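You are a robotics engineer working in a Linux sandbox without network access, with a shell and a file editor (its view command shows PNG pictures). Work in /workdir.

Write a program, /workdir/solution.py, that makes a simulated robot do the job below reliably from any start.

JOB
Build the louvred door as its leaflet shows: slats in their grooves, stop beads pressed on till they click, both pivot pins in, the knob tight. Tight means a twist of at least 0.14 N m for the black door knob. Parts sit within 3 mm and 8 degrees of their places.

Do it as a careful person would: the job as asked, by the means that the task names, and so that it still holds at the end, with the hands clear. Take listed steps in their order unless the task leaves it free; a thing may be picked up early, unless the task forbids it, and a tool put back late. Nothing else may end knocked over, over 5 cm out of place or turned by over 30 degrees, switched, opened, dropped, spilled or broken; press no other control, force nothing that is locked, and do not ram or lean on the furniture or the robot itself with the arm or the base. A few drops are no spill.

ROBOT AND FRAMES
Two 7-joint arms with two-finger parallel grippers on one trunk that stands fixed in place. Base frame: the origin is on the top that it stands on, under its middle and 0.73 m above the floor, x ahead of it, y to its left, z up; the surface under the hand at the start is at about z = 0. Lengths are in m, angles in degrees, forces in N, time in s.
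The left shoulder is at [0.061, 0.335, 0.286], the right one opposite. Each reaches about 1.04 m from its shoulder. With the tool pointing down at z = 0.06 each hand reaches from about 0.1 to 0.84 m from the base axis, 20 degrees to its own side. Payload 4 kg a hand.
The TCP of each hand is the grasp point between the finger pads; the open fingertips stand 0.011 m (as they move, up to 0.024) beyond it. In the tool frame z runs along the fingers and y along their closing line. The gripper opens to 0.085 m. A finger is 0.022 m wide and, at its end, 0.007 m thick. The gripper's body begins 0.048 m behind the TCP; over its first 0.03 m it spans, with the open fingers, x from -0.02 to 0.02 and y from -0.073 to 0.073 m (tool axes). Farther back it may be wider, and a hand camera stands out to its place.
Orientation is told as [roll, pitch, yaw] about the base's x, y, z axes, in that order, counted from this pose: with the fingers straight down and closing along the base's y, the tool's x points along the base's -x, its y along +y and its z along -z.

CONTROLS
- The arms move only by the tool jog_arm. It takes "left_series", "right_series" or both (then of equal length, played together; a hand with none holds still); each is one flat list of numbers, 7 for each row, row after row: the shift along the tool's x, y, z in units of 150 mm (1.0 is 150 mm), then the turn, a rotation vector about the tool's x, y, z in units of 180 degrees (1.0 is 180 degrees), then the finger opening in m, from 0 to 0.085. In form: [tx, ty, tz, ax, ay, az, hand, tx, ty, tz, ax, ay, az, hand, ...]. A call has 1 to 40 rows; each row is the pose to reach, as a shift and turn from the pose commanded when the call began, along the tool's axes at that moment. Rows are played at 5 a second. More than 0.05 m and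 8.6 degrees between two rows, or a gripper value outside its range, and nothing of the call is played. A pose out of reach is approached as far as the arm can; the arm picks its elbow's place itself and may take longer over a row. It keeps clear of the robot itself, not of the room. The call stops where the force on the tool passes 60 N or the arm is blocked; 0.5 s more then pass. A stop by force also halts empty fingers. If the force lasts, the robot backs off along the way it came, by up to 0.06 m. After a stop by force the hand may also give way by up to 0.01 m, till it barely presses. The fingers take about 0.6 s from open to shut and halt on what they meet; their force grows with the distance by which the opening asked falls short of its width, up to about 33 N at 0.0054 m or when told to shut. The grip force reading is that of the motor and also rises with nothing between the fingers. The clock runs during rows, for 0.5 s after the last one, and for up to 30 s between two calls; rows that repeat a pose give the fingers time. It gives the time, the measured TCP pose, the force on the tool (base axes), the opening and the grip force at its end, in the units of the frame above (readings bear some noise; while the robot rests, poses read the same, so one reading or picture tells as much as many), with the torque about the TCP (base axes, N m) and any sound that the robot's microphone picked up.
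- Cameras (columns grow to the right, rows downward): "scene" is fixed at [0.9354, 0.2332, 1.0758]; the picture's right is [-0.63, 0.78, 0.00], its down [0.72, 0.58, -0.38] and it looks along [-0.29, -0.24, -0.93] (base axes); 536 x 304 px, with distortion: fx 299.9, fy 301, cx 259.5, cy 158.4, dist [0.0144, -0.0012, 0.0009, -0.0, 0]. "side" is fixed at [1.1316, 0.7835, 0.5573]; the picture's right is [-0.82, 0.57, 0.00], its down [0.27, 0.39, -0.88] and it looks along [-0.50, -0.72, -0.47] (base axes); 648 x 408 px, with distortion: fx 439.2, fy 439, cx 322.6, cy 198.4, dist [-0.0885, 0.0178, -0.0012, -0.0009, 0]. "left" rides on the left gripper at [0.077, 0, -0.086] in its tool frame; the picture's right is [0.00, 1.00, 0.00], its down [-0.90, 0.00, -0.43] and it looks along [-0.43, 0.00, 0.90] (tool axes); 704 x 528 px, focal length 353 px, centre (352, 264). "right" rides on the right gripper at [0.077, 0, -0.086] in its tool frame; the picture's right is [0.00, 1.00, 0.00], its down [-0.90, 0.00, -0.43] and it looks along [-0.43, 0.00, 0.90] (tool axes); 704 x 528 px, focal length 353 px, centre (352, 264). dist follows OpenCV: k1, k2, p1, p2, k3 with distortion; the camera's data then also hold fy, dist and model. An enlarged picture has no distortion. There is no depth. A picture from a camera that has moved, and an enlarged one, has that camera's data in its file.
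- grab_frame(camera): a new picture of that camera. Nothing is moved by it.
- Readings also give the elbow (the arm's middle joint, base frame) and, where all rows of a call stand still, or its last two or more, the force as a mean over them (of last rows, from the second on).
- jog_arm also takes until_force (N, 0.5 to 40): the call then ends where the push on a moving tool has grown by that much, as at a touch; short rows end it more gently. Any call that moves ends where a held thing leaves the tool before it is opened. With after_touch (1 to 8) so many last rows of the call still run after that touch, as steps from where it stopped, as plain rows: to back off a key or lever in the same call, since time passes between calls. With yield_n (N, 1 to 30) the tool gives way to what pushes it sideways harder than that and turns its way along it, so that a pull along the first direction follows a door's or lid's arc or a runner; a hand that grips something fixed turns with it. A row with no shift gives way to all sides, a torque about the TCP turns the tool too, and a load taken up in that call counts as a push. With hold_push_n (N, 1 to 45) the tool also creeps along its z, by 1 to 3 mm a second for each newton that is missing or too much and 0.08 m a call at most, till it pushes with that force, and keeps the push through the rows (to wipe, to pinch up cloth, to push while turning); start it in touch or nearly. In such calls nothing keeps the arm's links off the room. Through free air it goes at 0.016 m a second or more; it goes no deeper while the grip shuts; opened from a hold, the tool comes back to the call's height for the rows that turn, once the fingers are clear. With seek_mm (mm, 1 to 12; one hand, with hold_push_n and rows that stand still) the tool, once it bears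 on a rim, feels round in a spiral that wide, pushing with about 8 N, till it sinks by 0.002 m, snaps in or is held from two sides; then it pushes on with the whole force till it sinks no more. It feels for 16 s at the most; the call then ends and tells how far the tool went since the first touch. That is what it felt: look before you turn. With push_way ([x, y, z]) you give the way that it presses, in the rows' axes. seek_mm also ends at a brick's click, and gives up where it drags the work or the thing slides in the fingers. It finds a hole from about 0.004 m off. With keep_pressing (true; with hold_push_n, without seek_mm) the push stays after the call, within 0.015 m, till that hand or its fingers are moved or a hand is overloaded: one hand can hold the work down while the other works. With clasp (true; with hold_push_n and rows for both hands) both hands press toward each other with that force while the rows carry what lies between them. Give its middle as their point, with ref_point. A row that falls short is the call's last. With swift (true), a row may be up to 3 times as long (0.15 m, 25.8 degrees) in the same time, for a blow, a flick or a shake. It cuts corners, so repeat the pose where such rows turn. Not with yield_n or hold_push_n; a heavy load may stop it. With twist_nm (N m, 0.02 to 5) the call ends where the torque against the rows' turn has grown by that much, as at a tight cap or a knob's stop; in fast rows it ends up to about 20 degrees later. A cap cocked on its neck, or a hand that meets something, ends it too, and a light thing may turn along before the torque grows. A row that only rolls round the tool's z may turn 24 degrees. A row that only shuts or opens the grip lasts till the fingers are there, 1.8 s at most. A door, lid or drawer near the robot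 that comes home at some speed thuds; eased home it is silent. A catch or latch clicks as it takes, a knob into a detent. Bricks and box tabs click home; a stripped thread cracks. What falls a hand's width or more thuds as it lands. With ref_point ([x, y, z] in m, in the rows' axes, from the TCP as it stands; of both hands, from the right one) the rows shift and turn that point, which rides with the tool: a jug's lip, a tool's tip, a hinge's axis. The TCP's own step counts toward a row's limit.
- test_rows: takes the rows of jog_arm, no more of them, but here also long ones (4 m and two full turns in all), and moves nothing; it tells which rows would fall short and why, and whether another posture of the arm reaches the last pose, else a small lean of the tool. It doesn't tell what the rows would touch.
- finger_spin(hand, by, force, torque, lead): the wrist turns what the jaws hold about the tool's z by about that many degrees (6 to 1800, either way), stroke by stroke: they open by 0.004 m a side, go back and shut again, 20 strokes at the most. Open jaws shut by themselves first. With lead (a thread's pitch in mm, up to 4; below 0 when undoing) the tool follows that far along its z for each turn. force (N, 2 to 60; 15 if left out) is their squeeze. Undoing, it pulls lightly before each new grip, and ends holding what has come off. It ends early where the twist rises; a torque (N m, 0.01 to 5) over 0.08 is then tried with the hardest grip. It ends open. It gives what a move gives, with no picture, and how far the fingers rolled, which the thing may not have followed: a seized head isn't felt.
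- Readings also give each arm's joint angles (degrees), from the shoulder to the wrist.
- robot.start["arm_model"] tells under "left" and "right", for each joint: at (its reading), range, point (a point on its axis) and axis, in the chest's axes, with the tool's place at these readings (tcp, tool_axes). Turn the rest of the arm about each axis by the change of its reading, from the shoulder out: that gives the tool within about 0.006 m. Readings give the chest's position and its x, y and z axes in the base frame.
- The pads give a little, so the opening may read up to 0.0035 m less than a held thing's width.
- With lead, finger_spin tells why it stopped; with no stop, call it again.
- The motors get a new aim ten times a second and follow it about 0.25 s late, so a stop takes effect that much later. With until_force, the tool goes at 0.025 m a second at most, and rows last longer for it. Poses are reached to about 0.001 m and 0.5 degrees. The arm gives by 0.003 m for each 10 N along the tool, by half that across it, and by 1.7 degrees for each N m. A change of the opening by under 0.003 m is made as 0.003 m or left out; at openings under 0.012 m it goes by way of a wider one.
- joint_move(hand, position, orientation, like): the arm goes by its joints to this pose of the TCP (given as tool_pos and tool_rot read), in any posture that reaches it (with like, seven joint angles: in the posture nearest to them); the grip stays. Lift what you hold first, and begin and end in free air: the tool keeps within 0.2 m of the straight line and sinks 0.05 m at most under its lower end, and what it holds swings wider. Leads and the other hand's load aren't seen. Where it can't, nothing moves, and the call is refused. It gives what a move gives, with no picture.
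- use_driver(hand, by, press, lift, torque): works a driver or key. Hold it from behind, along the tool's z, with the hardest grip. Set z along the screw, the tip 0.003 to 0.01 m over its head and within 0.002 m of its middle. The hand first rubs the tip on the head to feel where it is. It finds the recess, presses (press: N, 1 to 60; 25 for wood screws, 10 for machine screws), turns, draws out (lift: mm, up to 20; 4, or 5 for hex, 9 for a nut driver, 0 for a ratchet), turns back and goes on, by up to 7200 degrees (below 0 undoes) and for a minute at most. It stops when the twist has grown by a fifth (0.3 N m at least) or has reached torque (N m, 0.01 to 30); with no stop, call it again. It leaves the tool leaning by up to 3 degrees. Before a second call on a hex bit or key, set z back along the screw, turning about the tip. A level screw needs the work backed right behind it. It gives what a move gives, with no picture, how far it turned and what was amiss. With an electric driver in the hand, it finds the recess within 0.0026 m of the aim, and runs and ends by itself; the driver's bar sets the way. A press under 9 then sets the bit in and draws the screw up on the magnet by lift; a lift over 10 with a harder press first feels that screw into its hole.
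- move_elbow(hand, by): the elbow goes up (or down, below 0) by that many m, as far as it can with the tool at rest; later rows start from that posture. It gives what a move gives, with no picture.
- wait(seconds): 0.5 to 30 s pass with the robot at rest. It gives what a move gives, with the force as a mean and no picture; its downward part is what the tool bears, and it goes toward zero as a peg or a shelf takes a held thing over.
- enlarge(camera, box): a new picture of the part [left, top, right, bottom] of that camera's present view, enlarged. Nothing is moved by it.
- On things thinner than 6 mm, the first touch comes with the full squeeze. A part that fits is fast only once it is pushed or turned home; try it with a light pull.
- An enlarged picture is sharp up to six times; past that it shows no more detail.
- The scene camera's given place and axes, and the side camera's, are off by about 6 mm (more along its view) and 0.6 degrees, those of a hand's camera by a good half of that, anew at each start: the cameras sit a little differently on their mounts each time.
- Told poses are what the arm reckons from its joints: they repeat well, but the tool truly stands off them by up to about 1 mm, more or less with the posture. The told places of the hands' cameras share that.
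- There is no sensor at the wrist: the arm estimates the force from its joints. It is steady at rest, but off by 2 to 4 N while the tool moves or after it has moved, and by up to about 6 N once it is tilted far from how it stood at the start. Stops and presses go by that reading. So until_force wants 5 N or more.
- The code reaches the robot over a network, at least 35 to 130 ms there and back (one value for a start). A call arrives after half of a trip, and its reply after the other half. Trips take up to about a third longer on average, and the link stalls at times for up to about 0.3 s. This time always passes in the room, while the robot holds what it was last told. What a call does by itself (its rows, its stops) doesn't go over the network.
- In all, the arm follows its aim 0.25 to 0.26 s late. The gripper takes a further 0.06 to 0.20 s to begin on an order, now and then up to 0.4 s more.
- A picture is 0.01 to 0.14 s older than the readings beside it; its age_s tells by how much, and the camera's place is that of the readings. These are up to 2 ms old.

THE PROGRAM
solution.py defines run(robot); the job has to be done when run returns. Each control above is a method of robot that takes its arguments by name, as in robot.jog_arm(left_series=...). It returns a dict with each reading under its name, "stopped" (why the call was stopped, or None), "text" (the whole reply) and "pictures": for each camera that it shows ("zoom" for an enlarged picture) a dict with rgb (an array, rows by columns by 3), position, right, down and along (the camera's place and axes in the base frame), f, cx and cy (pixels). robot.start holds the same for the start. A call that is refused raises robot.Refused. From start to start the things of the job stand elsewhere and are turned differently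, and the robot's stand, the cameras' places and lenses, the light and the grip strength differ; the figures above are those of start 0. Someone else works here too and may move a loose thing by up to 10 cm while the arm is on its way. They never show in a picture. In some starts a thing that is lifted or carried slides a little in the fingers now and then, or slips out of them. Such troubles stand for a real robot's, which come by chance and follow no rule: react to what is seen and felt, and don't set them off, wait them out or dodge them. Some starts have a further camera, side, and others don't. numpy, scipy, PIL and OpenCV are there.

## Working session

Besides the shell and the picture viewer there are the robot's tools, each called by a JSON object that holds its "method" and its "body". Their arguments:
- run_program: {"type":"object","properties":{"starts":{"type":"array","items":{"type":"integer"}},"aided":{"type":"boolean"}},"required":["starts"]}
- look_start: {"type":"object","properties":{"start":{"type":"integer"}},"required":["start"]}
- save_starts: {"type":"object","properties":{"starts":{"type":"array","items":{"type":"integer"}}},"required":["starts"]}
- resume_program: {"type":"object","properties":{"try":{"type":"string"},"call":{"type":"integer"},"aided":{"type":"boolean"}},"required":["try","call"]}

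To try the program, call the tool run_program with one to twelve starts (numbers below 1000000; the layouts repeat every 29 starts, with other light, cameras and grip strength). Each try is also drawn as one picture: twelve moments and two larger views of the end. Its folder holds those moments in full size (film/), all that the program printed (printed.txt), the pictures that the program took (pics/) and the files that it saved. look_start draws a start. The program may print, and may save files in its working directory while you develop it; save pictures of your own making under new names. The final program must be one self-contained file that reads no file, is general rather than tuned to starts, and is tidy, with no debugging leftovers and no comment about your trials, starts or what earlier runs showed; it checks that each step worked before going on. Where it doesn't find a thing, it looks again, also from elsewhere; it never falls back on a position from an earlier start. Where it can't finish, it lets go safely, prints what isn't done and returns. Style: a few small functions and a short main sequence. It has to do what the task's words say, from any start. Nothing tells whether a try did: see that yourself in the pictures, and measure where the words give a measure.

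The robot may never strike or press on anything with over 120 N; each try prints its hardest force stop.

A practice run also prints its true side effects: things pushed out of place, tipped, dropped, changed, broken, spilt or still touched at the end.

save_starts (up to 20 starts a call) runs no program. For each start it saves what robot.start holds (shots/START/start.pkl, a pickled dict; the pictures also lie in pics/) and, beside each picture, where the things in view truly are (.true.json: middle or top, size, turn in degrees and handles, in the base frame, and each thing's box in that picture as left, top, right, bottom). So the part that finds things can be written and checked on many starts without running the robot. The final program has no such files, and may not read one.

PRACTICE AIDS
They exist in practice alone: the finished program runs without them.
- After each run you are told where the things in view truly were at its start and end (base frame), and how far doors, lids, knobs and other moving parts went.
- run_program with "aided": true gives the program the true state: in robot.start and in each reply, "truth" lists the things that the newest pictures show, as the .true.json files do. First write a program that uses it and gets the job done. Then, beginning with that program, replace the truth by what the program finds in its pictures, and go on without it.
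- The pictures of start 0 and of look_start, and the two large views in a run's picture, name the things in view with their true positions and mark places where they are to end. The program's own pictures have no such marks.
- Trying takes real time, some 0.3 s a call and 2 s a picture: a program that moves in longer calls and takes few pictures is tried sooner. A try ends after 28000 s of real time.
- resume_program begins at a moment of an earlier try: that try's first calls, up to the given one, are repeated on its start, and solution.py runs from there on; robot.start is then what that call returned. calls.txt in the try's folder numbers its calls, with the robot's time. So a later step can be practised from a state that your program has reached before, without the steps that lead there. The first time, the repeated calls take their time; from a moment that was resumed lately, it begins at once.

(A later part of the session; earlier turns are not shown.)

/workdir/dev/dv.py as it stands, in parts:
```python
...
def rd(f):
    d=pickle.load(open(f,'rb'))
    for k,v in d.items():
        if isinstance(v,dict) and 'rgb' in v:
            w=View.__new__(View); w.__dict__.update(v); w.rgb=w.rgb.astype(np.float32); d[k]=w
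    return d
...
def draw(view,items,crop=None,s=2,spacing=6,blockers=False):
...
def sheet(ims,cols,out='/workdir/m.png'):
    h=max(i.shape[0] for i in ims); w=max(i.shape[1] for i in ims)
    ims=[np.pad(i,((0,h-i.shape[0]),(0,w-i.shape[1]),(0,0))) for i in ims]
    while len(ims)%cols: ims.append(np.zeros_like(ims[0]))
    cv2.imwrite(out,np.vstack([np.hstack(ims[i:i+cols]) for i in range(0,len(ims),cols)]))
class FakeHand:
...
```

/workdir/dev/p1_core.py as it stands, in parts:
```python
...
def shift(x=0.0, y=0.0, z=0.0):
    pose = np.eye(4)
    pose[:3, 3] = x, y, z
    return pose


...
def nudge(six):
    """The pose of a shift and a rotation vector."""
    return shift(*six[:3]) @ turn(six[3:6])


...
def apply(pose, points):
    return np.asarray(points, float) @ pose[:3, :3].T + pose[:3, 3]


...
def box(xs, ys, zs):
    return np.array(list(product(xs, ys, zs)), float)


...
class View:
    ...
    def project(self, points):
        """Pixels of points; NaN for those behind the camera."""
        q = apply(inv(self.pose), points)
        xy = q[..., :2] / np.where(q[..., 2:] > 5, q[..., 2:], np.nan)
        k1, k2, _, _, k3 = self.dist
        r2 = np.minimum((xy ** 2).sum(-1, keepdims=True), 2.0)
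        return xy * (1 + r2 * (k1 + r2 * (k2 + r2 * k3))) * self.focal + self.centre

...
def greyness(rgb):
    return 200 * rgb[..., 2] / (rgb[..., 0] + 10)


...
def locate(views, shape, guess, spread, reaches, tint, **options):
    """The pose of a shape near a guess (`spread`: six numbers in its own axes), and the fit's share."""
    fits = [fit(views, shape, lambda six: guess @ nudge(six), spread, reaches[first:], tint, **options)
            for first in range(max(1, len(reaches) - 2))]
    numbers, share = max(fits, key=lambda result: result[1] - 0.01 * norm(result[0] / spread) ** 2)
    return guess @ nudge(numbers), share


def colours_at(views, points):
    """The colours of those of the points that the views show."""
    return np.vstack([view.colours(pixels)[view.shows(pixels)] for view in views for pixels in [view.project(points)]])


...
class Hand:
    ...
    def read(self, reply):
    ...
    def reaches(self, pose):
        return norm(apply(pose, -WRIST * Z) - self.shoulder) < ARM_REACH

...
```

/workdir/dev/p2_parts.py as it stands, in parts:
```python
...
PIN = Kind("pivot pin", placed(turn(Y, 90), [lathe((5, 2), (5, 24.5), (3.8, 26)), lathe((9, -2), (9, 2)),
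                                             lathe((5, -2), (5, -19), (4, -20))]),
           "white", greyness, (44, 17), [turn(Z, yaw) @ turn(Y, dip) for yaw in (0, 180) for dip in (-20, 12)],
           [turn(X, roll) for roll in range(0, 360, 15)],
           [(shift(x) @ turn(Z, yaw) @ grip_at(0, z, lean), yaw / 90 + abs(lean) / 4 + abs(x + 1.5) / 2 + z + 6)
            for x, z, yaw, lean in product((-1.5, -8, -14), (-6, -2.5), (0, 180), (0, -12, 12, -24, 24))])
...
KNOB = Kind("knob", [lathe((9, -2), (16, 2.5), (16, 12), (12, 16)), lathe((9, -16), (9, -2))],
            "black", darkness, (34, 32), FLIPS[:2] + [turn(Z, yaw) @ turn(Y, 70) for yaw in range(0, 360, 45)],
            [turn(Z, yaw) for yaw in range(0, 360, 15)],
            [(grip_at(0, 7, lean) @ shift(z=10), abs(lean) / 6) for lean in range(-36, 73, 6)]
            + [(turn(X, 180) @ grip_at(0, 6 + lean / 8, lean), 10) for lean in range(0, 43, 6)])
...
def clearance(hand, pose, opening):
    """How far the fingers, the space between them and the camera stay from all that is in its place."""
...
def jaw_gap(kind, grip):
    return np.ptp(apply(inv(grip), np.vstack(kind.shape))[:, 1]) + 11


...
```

```bash
cd /workdir; cat > dev/t20.py <<'E'
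exec(open('/workdir/dev/dv.py').read())
key=lambda f:int(f.split('_')[-1][:-4])
def test(view,home):
    fits = [locate([view], PIN.shape[1:], home @ shift(-gap), (3, 0.5, 0.5, 0.01, 0.5, 0.5), (6, 3, 2), greyness, spacing=3) for gap in (0, 5, 10, 15)]
    found, share = max(fits, key=lambda result: result[1])
    c=colours_at([view],apply(found,box((-1,0,1),(-7.5,-6.5,6.5,7.5),[0]))); s=colours_at([view],apply(found,box(range(-16,-6,2),(-2,0,2),[0])))
    return f"{-(inv(home)@found)[0,3]:.1f}/{share:.2f}/{np.median(greyness(c)):.0f}/{np.median(greyness(s)):.0f}/{np.median(s[:,0])/np.median(c[:,0]):.2f}"
for r in sorted(glob.glob('/workdir/runs/026_*'))+['/workdir/runs/023_start4','/workdir/runs/022_start54','/workdir/runs/023_start0']:
    print(r[-7:],*[test(d['view'],d['home']) for f in sorted(glob.glob(r+'/pin_*'),key=key) for d in [rd(f)]])
E
python dev/t20.py
cat > dev/t21.py <<'E'
exec(open('/workdir/dev/dv.py').read())
key=lambda f:int(f.split('_')[-1][:-4])
f=sorted(glob.glob('/workdir/runs/026_start69/search_*'),key=key)[-1]
d=rd(f); h=FakeHand(d); p=d['door']@nudge([201.75,64.3,25.17,-40.06,58.64,49.2]); print(p[:3,2])
ims=[]
for i in range(3):
    u=d[str(i)].project(p[:3,3]); ims.append(draw(d[str(i)],[(KNOB.shape,p)],crop=(max(0,u[0]-70),max(0,u[1]-65),u[0]+70,u[1]+65),s=3))
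sheet(ims,3)
for (grip,cost),t in product(KNOB.grips,KNOB.turns):
    pose=p@t@grip; tilt=np.degrees(np.arccos(-pose[2,2]))
    if tilt<40: print(round(tilt),round(pose[0,0],2),h.reaches(shift(z=45)@pose),round(clearance(h,pose,jaw_gap(KNOB,t@grip)),1),end=' | ')
E
python dev/t21.py
```

```text
start58 14.4/0.47/154/175/0.54 11.1/0.69/160/170/0.42 14.4/0.45/153/172/0.55 11.1/0.54/159/167/0.42 0.6/0.67/146/173/0.86 0.3/0.58/156/170/0.53
start60 0.8/0.23/77/145/2.69 11.8/0.47/162/173/0.42 0.7/0.31/74/143/2.62 11.8/0.56/164/171/0.43 16.1/0.33/81/169/2.04 0.4/0.52/161/175/0.51
start61 10.8/0.72/141/159/0.58 11.3/0.44/158/158/0.42 10.8/0.73/141/158/0.59 11.3/0.48/158/155/0.45 0.8/0.79/133/160/0.93 0.5/0.54/149/159/0.54
start63 10.7/0.65/153/175/0.64
start66 10.6/0.48/151/168/0.57 11.6/0.51/163/169/0.46 10.8/0.50/147/161/0.57 10.7/0.42/150/164/0.58 11.7/0.51/163/171/0.44 0.7/0.66/145/170/0.79 0.3/0.48/160/173/0.54
start69 10.2/0.72/148/170/0.60 11.1/0.44/160/165/0.42 10.3/0.70/148/169/0.56 11.1/0.51/160/165/0.43 0.7/0.81/139/169/0.90 0.9/0.81/155/168/0.53
start71 10.8/0.65/152/173/0.56 11.6/0.48/163/176/0.44 10.7/0.67/152/175/0.58 11.4/0.51/166/177/0.43 0.6/0.83/144/176/0.91 -0.5/0.39/160/180/0.53
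start74 10.2/0.66/152/175/0.63 11.1/0.35/165/178/0.41 10.1/0.67/153/176/0.59 11.2/0.43/163/171/0.41 0.8/0.80/149/177/0.83 0.5/0.58/161/176/0.54
start75 11.0/0.41/147/167/0.58 9.7/0.82/157/161/0.44 11.0/0.45/143/162/0.59 9.8/0.74/162/162/0.46 0.7/0.74/142/161/0.79 0.3/0.67/151/160/0.55
start78 11.4/0.59/151/172/0.56 11.9/0.49/143/168/0.57 11.4/0.66/150/171/0.57 13.8/0.47/159/163/0.42 0.6/0.69/145/169/0.89 11.3/0.47/159/167/0.40 2.8/0.80/146/169/0.77 1.0/0.60/154/172/0.52 1.4/0.78/144/167/0.85 1.1/0.65/154/169/0.51
_start4 0.3/0.10/167/107/0.53 0.5/0.11/166/110/0.58
start54 10.3/0.66/149/168/0.56 10.6/0.50/150/170/0.49 10.5/0.74/149/170/0.54 10.6/0.48/155/172/0.47 0.6/0.90/142/171/0.87 0.6/0.58/156/172/0.48
_start0 10.4/0.75/156/179/0.56 10.6/0.77/153/178/0.57 0.6/0.01/107/104/1.22 10.7/0.76/153/177/0.59 -0.0/0.00/108/103/1.14
[0.43 0.82 0.37]
36 -0.64 False -7.6 | 33 -0.47 False -3.7 | 33 -0.28 False -2.3 | 37 -0.09 False -1.3 | 39 -0.44 False -3.7 | 39 -0.24 False -2.1 | 39 0.44 False -3.7 | 39 0.24 False -2.1 | 33 0.47 False -3.7 | 33 0.28 False -2.3 | 37 0.09 False -1.3 | 36 0.64 False -7.6 | 27 0.48 False -3.8 | 27 0.31 False -1.9 | 33 0.14 False -0.9 | 39 0.78 True -11.7 | 31 0.64 False -7.1 | 21 0.5 False -3.2 | 22 0.34 False -1.9 | 29 0.18 False -0.6 | 38 0.04 False -2.8 | 37 0.76 True -11.0 | 27 0.64 True -6.5 | 15 0.5 False -3.9 | 16 0.37 False -1.5 | 25 0.23 False -0.1 | 37 0.1 False -2.1 | 35 0.74 True -10.3 | 23 0.63 True -5.7 | 10 0.5 False -3.9 | 12 0.39 False -0.6 | 23 0.27 False 0.4 | 36 0.16 False -1.2 | 34 0.7 True -9.4 | 21 0.61 True -4.8 | 6 0.5 False -3.4 | 8 0.41 False 0.2 | 22 0.31 False 1.0 | 36 0.22 False -1.2 | 33 0.66 True -9.1 | 20 0.59 True -3.8 | 7 0.49 False -3.7 | 9 0.42 False 0.7 | 23 0.35 False 0.2 | 37 0.28 False -2.0 | 34 0.61 True -10.0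 | 20 0.56 True -4.5 | 
```

View /workdir/m.png

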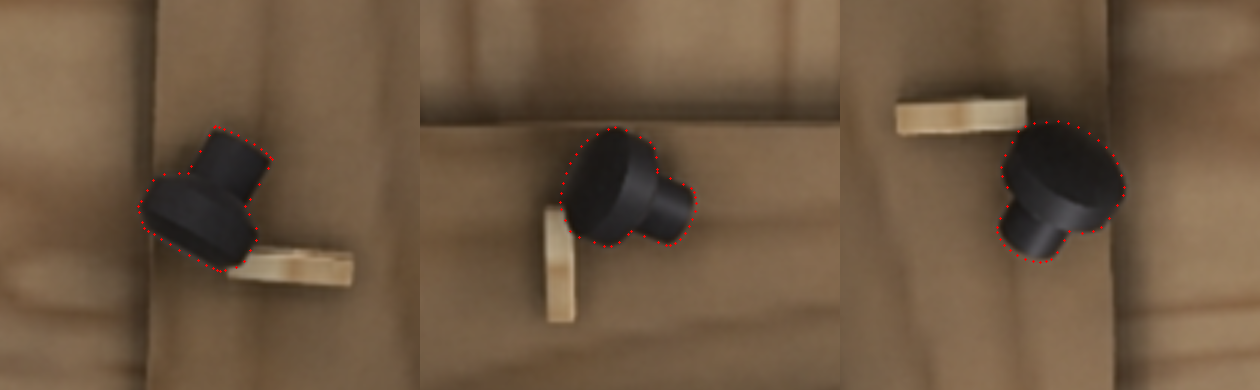

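```bash
cd /workdir; ls dev runs | head -100; wc -l dev/p*.py
```

```text
dev:
base.py
build.sh
drop.py
dv.py
ed.py
final.py
final_v1.py
fit1.py
fk.py
hook.py
mont.py
nos.py
old
p1_core.py
p2_parts.py
p3_steps.py
p4_main.py
par1.pkl
pl.sh
rl.sh
run_a.py
run_b.py
run_c.py
run_d.py
run_e.py
run_f.py
run_g.py
run_h.py
sp.py
t1.py
t10.py
t11.py
t12.py
t13.py
t14.py
t15.py
t16.py
t17.py
t18.py
t19.py
t2.py
t20.py
t21.py
t3.py
t4.py
t5.py
t6.py
t7.py
t8.py
t9.py
vis.py

runs:
003_start0
004_start0
005_start0
006_start0
007_start0
008_start0
009_start0
010_start0
011_start4
011_start6
011_start9
012_start17
012_start4
012_start9
013_start21
013_start4
013_start6
013_start9
014_start6
015_start1
015_start2
015_start3
015_start5
016_start5
016_start6
017_start21
017_start4
017_start5
017_start9
018_start4
018_start5
018_start6
018_start9
019_start0
019_start1
019_start5
019_start6
020_start0
021_start0
021_start9
022_start36
022_start39
022_start41
022_start48
022_start54
022_start56
  489 dev/p1_core.py
  364 dev/p2_parts.py
  294 dev/p3_steps.py
   94 dev/p4_main.py
 1241 total
```

```bash
cd /workdir; cat dev/p1_core.py
```

```text
"""Builds the louvred door: slats, stop beads, pivot pins and knob, in the leaflet's order.

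Lengths are in mm and angles in degrees. A pose is a 4 x 4 matrix. A hand's pose is that of
the point between its shut fingertips. Parts are found by fitting their outlines to pictures.
"""
from dataclasses import dataclass
from itertools import product

import cv2
import numpy as np
from numpy.linalg import inv, norm
from scipy.ndimage import map_coordinates
from scipy.spatial.transform import Rotation

X, Y, Z = np.eye(3)


class Trouble(Exception):
    """A step did not work."""


# ---------------------------------------------------------------- poses

def shift(x=0.0, y=0.0, z=0.0):
    pose = np.eye(4)
    pose[:3, 3] = x, y, z
    return pose


def turn(axis, angle=1.0):
    pose = np.eye(4)
    pose[:3, :3] = Rotation.from_rotvec(np.multiply(axis, angle), degrees=True).as_matrix()
    return pose


def nudge(six):
    """The pose of a shift and a rotation vector."""
    return shift(*six[:3]) @ turn(six[3:6])


def as_six(pose):
    return np.r_[pose[:3, 3], Rotation.from_matrix(pose[:3, :3]).as_rotvec(degrees=True)]


def apply(pose, points):
    return np.asarray(points, float) @ pose[:3, :3].T + pose[:3, 3]


def at_height(pose, z):
    return shift(z=z - pose[2, 3]) @ pose


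def down(yaw):
    """Fingers straight down; at yaw 0 they close along y with the camera on the near side."""
    return turn(Z, yaw) @ turn(Y, 180)


# ---------------------------------------------------------------- shapes, as lists of convex pieces

def box(xs, ys, zs):
    return np.array(list(product(xs, ys, zs)), float)


def lathe(*rings):
    """A round piece about z, from (radius, z) pairs."""
    angles = np.linspace(0, 2 * np.pi, 24, endpoint=False)
    return np.array([(r * np.cos(a), r * np.sin(a), z) for r, z in rings for a in angles])


def gripper_shape(opening):
    pieces = []
    for s in (-1, 1):
        pad = opening / 2
        pieces.append(np.vstack([box((-11, 11), (s * pad, s * (pad + 8)), [0]),
                                 box((-12, 12), (s * pad, s * (pad + 14)), [-38])]))
        pieces.append(np.vstack([box((-14, 14), (s * pad, s * (pad + 31)), [-38]),
                                 box((-20, 20), (s * min(pad, 8), s * 70), [-85])]))
    return pieces


def placed(pose, shape):
    return [apply(pose, piece) for piece in shape]


# The door's axes: origin under its middle at table height, y along the stiles.
BOARD_TOP, DOOR_TOP, BAY_Y = 12, 60, 96
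STILE_CUTS = np.linspace(-208, 208, 9)
DOOR = ([box((s * 71, s * 103), ys, (26, DOOR_TOP)) for s in (-1, 1) for ys in zip(STILE_CUTS, STILE_CUTS[1:])]
        + [box((-71, 71), (y - 16, y + 16), (26, DOOR_TOP)) for y in (-192, 0, 192)])
GROUND = [box((-900, 900), (-900, 900), (-90, 0)), box((-110, 215), (-412, 412), (-90, BOARD_TOP))]
HALF_JIG = ([box((-103, 103), (125, 155), (0, 26)), box((-30, 30), (208, 220), (0, 40)),
             box((-3, 3), (0, 3), (DOOR_TOP, 72))]
            + [box((97, 115), (y - 2, y + 2), (0, 29)) for y in (318, 353)]
            + [box((x - 5, x + 5), (241, 421), (0, 22)) for x in (-85, 25)]
            + [box((s * 103, s * 115), (125, 155), (0, 40)) for s in (-1, 1)]
            + [box((162, 198), (y - 4, y + 4), (0, 19)) for y in (85, 165, 280, 360)]
            + [box((x - 3, x + 3), (y - 3, y + 3), (DOOR_TOP, 69)) for x in (-83, 83) for y in (41, 151)])
FIXTURES = GROUND + DOOR + HALF_JIG + [piece * (1, -1, 1) for piece in HALF_JIG]
# The two pegs under a bead, in the axes of that bead when it is home.
PEGS = [lathe((2.5, -5.5), (2.5, 2), (1.6, 3.5)) + x * X for x in (-55, 55)]


# ---------------------------------------------------------------- pictures

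def camera_pose(picture):
    axes = np.array([picture[k] for k in ("right", "down", "along")], float).T
    pose = shift(*np.multiply(picture["position"], 1000))
    pose[:3, :3] = Rotation.from_matrix(axes).as_matrix()
    return pose


class View:
    """A picture with its camera's pose. `blockers` are pieces that hide whatever lies behind them."""

    def __init__(self, picture, pose=None, blockers=(), gain=1.0):
        self.rgb = cv2.GaussianBlur(np.float32(picture["rgb"] * np.asarray(gain)), (0, 0), 0.7)
        self.pose = camera_pose(picture) if pose is None else pose
        self.focal = np.array([picture["f"], picture.get("fy", picture["f"])])
        self.centre = np.array([picture["cx"], picture["cy"]]) - 0.5
        self.dist = np.array(picture.get("dist", np.zeros(5)), float)
        self.size = np.array(self.rgb.shape[1::-1])
        self.blockers = list(blockers)

    def project(self, points):
        """Pixels of points; NaN for those behind the camera."""
        q = apply(inv(self.pose), points)
        xy = q[..., :2] / np.where(q[..., 2:] > 5, q[..., 2:], np.nan)
        k1, k2, _, _, k3 = self.dist
        r2 = np.minimum((xy ** 2).sum(-1, keepdims=True), 2.0)
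        return xy * (1 + r2 * (k1 + r2 * (k2 + r2 * k3))) * self.focal + self.centre

    def colours(self, pixels):
        at = np.nan_to_num(np.moveaxis(pixels[..., ::-1], -1, 0), nan=-1.0)
        return np.stack([map_coordinates(self.rgb[..., c], at, order=1) for c in range(3)], -1)

    def shows(self, pixels, hidden_by=(), margin=2.0):
        """Which pixels lie in the picture, clear of the fingers and of further pieces."""
        clear = ((pixels > margin) & (pixels < self.size - 1 - margin)).all(-1)
        for piece in self.blockers + list(hidden_by):
            clear &= ~within(self.project(piece), pixels, margin)
        return clear


def hull(pixels):
    """Indices of the hull's corners, with each side's unit outward normal."""
    order = cv2.convexHull(pixels.astype(np.float32), returnPoints=False)[:, 0]
    sides = pixels[np.roll(order, -1)] - pixels[order]
    return order, sides[:, ::-1] * (1, -1) / (norm(sides, axis=1, keepdims=True) + 1e-9)


def within(corners, pixels, margin=0.0):
    corners = corners[np.isfinite(corners[:, 0])]
    if len(corners) < 3:
        return np.zeros(pixels.shape[:-1], bool)
    order, normals = hull(corners)
    return (pixels @ normals.T - (corners[order] * normals).sum(1) < margin).all(-1)


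def outline(view, shape, pose, spacing, hidden_by=()):
    """Points of a shape on its visible outline, and the outward normals in the picture."""
    corners = [view.project(apply(pose, piece)) for piece in shape]
    points, normals = [np.zeros((0, 3))], [np.zeros((0, 2))]
    for piece, pixels in zip(shape, corners):
        if np.isfinite(pixels).all():
            order, outward = hull(pixels)
            for a, b, normal in zip(order, np.roll(order, -1), outward):
                count = int(np.clip(np.ceil(norm(pixels[b] - pixels[a]) / spacing), 1, 120))
                points.append(piece[a] + np.outer((np.arange(count) + 0.5) / count, piece[b] - piece[a]))
                normals.append(np.tile(normal, (count, 1)))
    points, normals = np.vstack(points), np.vstack(normals)
    pixels = view.project(apply(pose, points))
    keep = view.shows(pixels, hidden_by, 3.0)
    for others in corners:
        keep &= ~within(others, pixels + 2 * normals)
    return points[keep], normals[keep]


def whiteness(rgb):
    return rgb[..., 2]


def greenness(rgb):
    return rgb @ np.float32([-1.5, 3, -1.5])


def woodiness(rgb):
    return 2 * (rgb[..., 0] - rgb[..., 2])


def greyness(rgb):
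    return 200 * rgb[..., 2] / (rgb[..., 0] + 10)


def darkness(rgb):
    return rgb[..., 2] - 2.5 * rgb[..., 0]


def colour_names(rgb):
    """For colours balanced so that the door is white."""
    red, green, blue = rgb.T
    return np.select([red > 1.34 * blue, green < 76, green > 1.04 * red], ["wood", "black", "green"], "white")


def edge_offsets(view, pixels, normals, reach, tint):
    """How far along each normal the tint falls most steeply."""
    steps = np.arange(-reach - 1, reach + 1.01, 0.5)
    line = pixels[:, None] + steps[:, None] * normals[:, None]
    aside = normals[:, None, ::-1] * (1, -1)
    rgb = sum(view.colours(line + k * aside) for k in (-1, 0, 1)) / 3
    fall = tint(rgb[:, :-2]) - tint(rgb[:, 2:])
    steps = steps[1:-1]
    middle = fall[:, 1:-1]
    peaks = (middle >= fall[:, :-2]) & (middle > fall[:, 2:]) & (middle > 3.5)
    score = peaks * np.sqrt(np.abs(middle)) * np.exp(-0.5 * (steps[1:-1] / reach) ** 2)
    best, rows = score.argmax(1) + 1, np.arange(len(pixels))
    a, b, c = (fall[rows, best + k] for k in (-1, 0, 1))
    offsets = steps[best] + 0.25 * (a - c) / np.minimum(a - 2 * b + c, -1e-6)
    return np.where(score.max(1) > 0, offsets, np.nan)


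def fit(views, shape, place, spread, reaches, tint, spacing=8, hidden_by=()):
    """Finds the numbers for which the shape at place(numbers) fits the edges in the views.

    `spread` is how large each number may be, `reaches` the search widths in pixels, round by
    round. Returns the numbers and the share of the outline that lies on an edge.
    """
    spread = np.array(spread, float)
    numbers = np.zeros(len(spread))
    for reach in reaches:
        pose, seen, total = place(numbers), [], 0
        for view in views:
            points, normals = outline(view, shape, pose, spacing, hidden_by)
            pixels = view.project(apply(pose, points))
            offsets = edge_offsets(view, pixels, normals, reach, tint) if len(points) else np.zeros(0)
            found = np.isfinite(offsets)
            seen.append((view, points[found], normals[found], ((pixels * normals).sum(1) + offsets)[found]))
            total += len(points)

        def gaps(scaled):
            pose = place(scaled * spread)
            return np.nan_to_num(np.concatenate([(view.project(apply(pose, points)) * normals).sum(1) - goal
                                                 for view, points, normals, goal in seen]))

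        scaled = numbers / spread
        slopes = np.column_stack([gaps(scaled + step) - gaps(scaled - step)
                                  for step in 0.01 * np.eye(len(spread))]) / 0.02
        gap, change, noise = gaps(scaled), np.zeros(len(spread)), max(0.4, reach / 4)
        for _ in range(15):
            weighted = slopes.T / (noise ** 2 + (gap + slopes @ change) ** 2)
            change = -np.linalg.solve(weighted @ slopes + np.eye(len(spread)), weighted @ gap + scaled)
        numbers = (scaled + change) * spread
    return numbers, (np.abs(gaps(scaled + change)) < max(1.0, reaches[-1] / 2.5)).sum() / max(total, 12)


def locate(views, shape, guess, spread, reaches, tint, **options):
    """The pose of a shape near a guess (`spread`: six numbers in its own axes), and the fit's share."""
    fits = [fit(views, shape, lambda six: guess @ nudge(six), spread, reaches[first:], tint, **options)
            for first in range(max(1, len(reaches) - 2))]
    numbers, share = max(fits, key=lambda result: result[1] - 0.01 * norm(result[0] / spread) ** 2)
    return guess @ nudge(numbers), share


def colours_at(views, points):
    """The colours of those of the points that the views show."""
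    return np.vstack([view.colours(pixels)[view.shows(pixels)] for view in views for pixels in [view.project(points)]])


def plan_view(view, origin, z, xs, ys):
    """The picture laid out on a level plane; rows run along x. Also tells what is in view."""
    pixels = view.project(apply(origin, box(xs, ys, [z]))).reshape(len(xs), len(ys), 2)
    return view.colours(pixels), view.shows(pixels)


# ---------------------------------------------------------------- hands

FINGERTIP = shift(z=24.3)
WRIST, ARM_REACH = 333.8, 715
OPEN = 85
POSTURE = [-30, 25, -25, 85, 10, 75, 5]


class Hand:
    """One arm with its gripper and camera.

    `sign` is 1 on the left and -1 on the right, `door` the door's pose as this arm reckons it
    and `rest` the pose in which it can put down what it holds.
    """

    def __init__(self, robot, side, kit):
        self.robot, self.side, self.sign, self.kit = robot, side, 1 if side == "left" else -1, kit
        self.other = self.door = self.rest = None
        chest = np.array(robot.start["chest axes"]).T
        joint = robot.start["arm_model"][side]["point"][1]
        self.shoulder = 1000 * (robot.start["chest position"] + chest @ joint)
        self.grip, self.heard, self.gain = OPEN, "", 1.0
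        self.read(robot.start)
        self.lens = inv(self.pose) @ camera_pose(robot.start["pictures"][side])

    def read(self, reply):
        self.reply = reply
        told = shift(*np.multiply(reply[self.side + "_tool_pos"], 1000))
        roll, pitch, yaw = reply[self.side + "_tool_rot"]
        self.pose = told @ turn(Z, yaw) @ turn(Y, pitch) @ turn(X, roll) @ down(0) @ FINGERTIP
        self.opening = 1000 * reply[self.side + "_width"]
        self.force = np.array(reply[self.side + "_force"])
        self.heard += " ".join(line for line in reply.get("text", "").splitlines() if line.startswith("heard"))
        return reply

    def reaches(self, pose):
        return norm(apply(pose, -WRIST * Z) - self.shoulder) < ARM_REACH

    def move(self, *way, step=45, **options):
        """Goes through poses. A number in the way sets the opening, None waits for a row."""
        rows, last = [], self.pose @ inv(FINGERTIP)
        base = last
        for goal in way:
            if np.ndim(goal) == 0:
                self.grip = self.grip if goal is None else goal
                rows.append((last, self.grip))
                continue
            six = as_six(inv(last) @ goal @ inv(FINGERTIP))
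            count = max(1, int(np.ceil(max(norm(six[:3]) / step, norm(six[3:]) / 8))))
            rows += [(last @ nudge(six * (i + 1) / count), self.grip) for i in range(count)]
            last = rows[-1][0]
        for first in range(0, len(rows), 40):
            series = [np.r_[as_six(inv(base) @ pose) / np.repeat([150, 180], 3), grip / 1000]
                      for pose, grip in rows[first:first + 40]]
            base = rows[first:first + 40][-1][0]
            reply = self.robot.jog_arm(**{self.side + "_series": np.ravel(series).tolist()}, **options)
            if self.read(reply)["stopped"]:
                break
        return self.reply

    def go(self, *way, **options):
        """A move through free air, which has to arrive."""
        goal = [pose for pose in way if np.ndim(pose)][-1]
        for _ in range(3):
            if self.move(*way, None, **options)["stopped"]:
                raise Trouble(f"the {self.side} hand was stopped: {self.reply['stopped']}")
            miss = as_six(inv(goal) @ self.pose)
            if norm(miss[:3]) < 2.5 and norm(miss[3:]) < 1.2:
                return
            way = [goal]
        raise Trouble(f"the {self.side} hand fell short of its goal")

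    def press(self, way, force, rows=10, **options):
        """Creeps along a direction until it pushes with this force."""
        way = self.pose[:3, :3].T @ way
        return self.move(*[None] * rows, hold_push_n=force, push_way=way.tolist(), **options)

    def unwind(self, pose):
        """Goes to a pose with the hand turned outward and the elbow up, well inside the joints' ranges."""
        tcp = pose @ inv(FINGERTIP)
        angles = Rotation.from_matrix((pose @ inv(down(0)))[:3, :3]).as_euler("xyz", degrees=True)
        self.read(self.robot.joint_move(hand=self.side, position=(tcp[:3, 3] / 1000).tolist(),
                                        orientation=angles.tolist(), like=POSTURE))

    def raise_elbow(self):
        """The elbow sinks sideways as the hand turns to and fro; it has to stay above the leaflet."""
        if abs(self.reply[self.side + "_joint angles"][2]) > 25:
            before = self.reply[self.side + "_joint angles"]  # DEV
            self.read(self.robot.move_elbow(hand=self.side, by=0.3))
            log('elbow', before, self.reply[self.side + "_joint angles"], self.reply['time'])

    def swing(self, pose):
        """A wide turn through free air, in stages so that the elbow stays up."""
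        start, six = self.pose, as_six(inv(self.pose) @ pose)
        stages = 1 + int(norm(six[3:]) / 35)
        for stage in range(stages):
            self.go(start @ nudge(six * (stage + 1) / stages))
            log('swing', self.side, self.reply[self.side + "_joint angles"], self.reply[self.side + "_elbow"])
            self.raise_elbow()

    def risen(self, z):
        return at_height(self.pose, max(self.pose[2, 3], z))

    def lift(self, z=140):
        """Goes straight up, then turns to the usual attitude."""
        self.go(self.risen(min(z, 95)))
        self.swing(leaning(self, shift(*self.risen(z)[:3, 3]) @ down(180), 0))

    def holds(self):
        return self.grip == 0 and self.opening > 3

    def look(self):
        picture = self.robot.grab_frame(camera=self.side)["pictures"][self.side]
        fingers = [piece for hand in (self, self.other) for piece in placed(hand.pose, gripper_shape(hand.opening))]
        return View(picture, self.pose @ self.lens, fingers, self.gain)


# ---------------------------------------------------------------- finding the door

def spot_door(view):
    """The best match of the white frame in a picture of the table: (score, pose)."""
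    xs, ys = np.arange(250, 950, 4.0), np.arange(-560, 560, 4.0)
    x, y = np.abs(np.meshgrid(np.arange(-124, 125, 4), np.arange(-228, 229, 4), indexing="ij"))
    frame = np.float32((x < 103) & (y < 208) & ((x > 71) | (y > 176) | (y < 16)))
    matches = []
    for yaw in range(-30, 31, 3):
        rgb, seen = plan_view(view, turn(Z, yaw), DOOR_TOP, xs, ys)
        scores = cv2.matchTemplate(whiteness(rgb), frame, cv2.TM_CCOEFF_NORMED)
        scores *= cv2.matchTemplate(np.float32(seen), frame / frame.sum(), cv2.TM_CCORR) > 0.7
        i, j = np.unravel_index(scores.argmax(), scores.shape)
        matches.append((scores[i, j], turn(Z, yaw) @ shift(xs[i] + 124, ys[j] + 228)))
    return max(matches, key=lambda match: match[0])


def find_door(robot, hands):
    """Roughly where the door lies: by the scene camera or else by a hand's camera from above."""
    for hand in hands:
        hand.unwind(shift(480, hand.sign * 450, 330) @ down(180))
    score, door = spot_door(View(robot.grab_frame(camera="scene")["pictures"]["scene"]))
    for hand in hands:
        if score < 0.55:
            aside = hand.pose
            hand.go(shift(480, hand.sign * 60, 380) @ turn(Y, -25) @ down(180))
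            score, door = spot_door(hand.look())
            hand.go(aside)
    if score < 0.55:
        raise Trouble("the door frame is not to be seen")
    return door


def leaning(hand, pose, headroom=45):
    """The pose, leant back about the door's length by as much as the arm's reach needs."""
    for lean in range(0, 45, 2):
        leant = shift(*pose[:3, 3]) @ turn(hand.door[:3, 1], -lean) @ shift(*-pose[:3, 3]) @ pose
        if hand.reaches(shift(z=headroom) @ leant):
            return leant
    raise Trouble(f"a place is out of the {hand.side} arm's reach")


def calibrate(hand, door):
    """Views the bare frame from several sides to learn where it lies, how the camera sits and its colour cast."""
    s, views, hand.door = hand.sign, [], door
    for pose in (shift(20, s * 220, 170) @ down(180),
                 shift(0, s * 150, 170) @ down(s * 90),
                 shift(0, s * 20, 130) @ turn(Y, -30) @ down(180),
                 shift(0, s * 40, 170) @ down(s * 270),
                 shift(0, s * 110, 130) @ turn(X, -s * 35) @ down(180)):
        pose = leaning(hand, door @ pose, 0)
        hand.raise_elbow()
        hand.go(at_height(pose, 190), pose, None)
        views.append(hand.look())
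    save('calib_' + hand.side, {str(i): v for i, v in enumerate(views)} | dict(door=door))
    door, _ = locate(views, DOOR, door, (20, 20, 5, 0.01, 0.01, 4), (30, 20, 12), whiteness, spacing=20)
    told = [view.pose for view in views]

    def place(numbers):
        for view, pose in zip(views, told):
            view.pose = pose @ nudge(numbers[3:])
        return at_height(door, 0) @ shift(*numbers[:2]) @ turn(Z, numbers[2])

    numbers, share = fit(views, DOOR, place, (5, 5, 1, 4, 4, 8, 0.5, 0.5, 0.5), (20, 12, 6, 3, 2), whiteness, spacing=12)
    if share < 0.5:
        raise Trouble(f"the {hand.side} camera does not see the frame clearly")
    hand.lens, hand.door = hand.lens @ nudge(numbers[3:]), place(numbers)
    stiles = apply(hand.door, box((-95, 95), range(-190, 191, 20), [DOOR_TOP]))
    hand.gain = 220 / np.median(colours_at(views, stiles), axis=0)
    log(hand.side, 'mount', numbers[3:], 'door', as_six(hand.door), share)


def sight_door(hand, views, hidden_by=(), reaches=(10, 5, 2)):
    """The door's pose by pictures close to the work, where the arm's errors are the same."""
    hidden_by = fitted_pieces(hand) + list(hidden_by)
    spread = np.array([1.5, 1.5, 0.4, 0.02, 0.02, 0.1]) * (reaches[0] / 10, reaches[0] / 10, 1, 1, 1, reaches[0] / 10)
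    door, share = locate(views, DOOR, hand.door, spread, reaches, whiteness, hidden_by=hidden_by)
    log('door', as_six(inv(hand.door) @ door), share)
    if share < 0.55 or abs(door[2, 3]) > 1.5:
        return hand.door
    if share > 0.7 and norm(door[:2, 3] - hand.door[:2, 3]) > 2.5:
        yaw = as_six(inv(hand.door) @ door)[5]
        moved = shift(*door[:2, 3]) @ turn(Z, yaw) @ shift(*-hand.door[:2, 3])
        hand.door, hand.other.door = moved @ hand.door, moved @ hand.other.door
    return door


def park(hand):
    pose = hand.door @ shift(-40, hand.sign * 420, 220) @ down(180)
    try:
        hand.lift()
        hand.go(OPEN, pose)
        wound = np.abs(np.subtract(hand.reply[hand.side + "_joint angles"], POSTURE))[3:].max() > 70
    except Trouble:
        hand.move(hand.risen(220))
        wound = True
    log('park', hand.side, hand.reply[hand.side + "_joint angles"], wound)
    if wound:
        hand.unwind(at_height(pose, 300))
```

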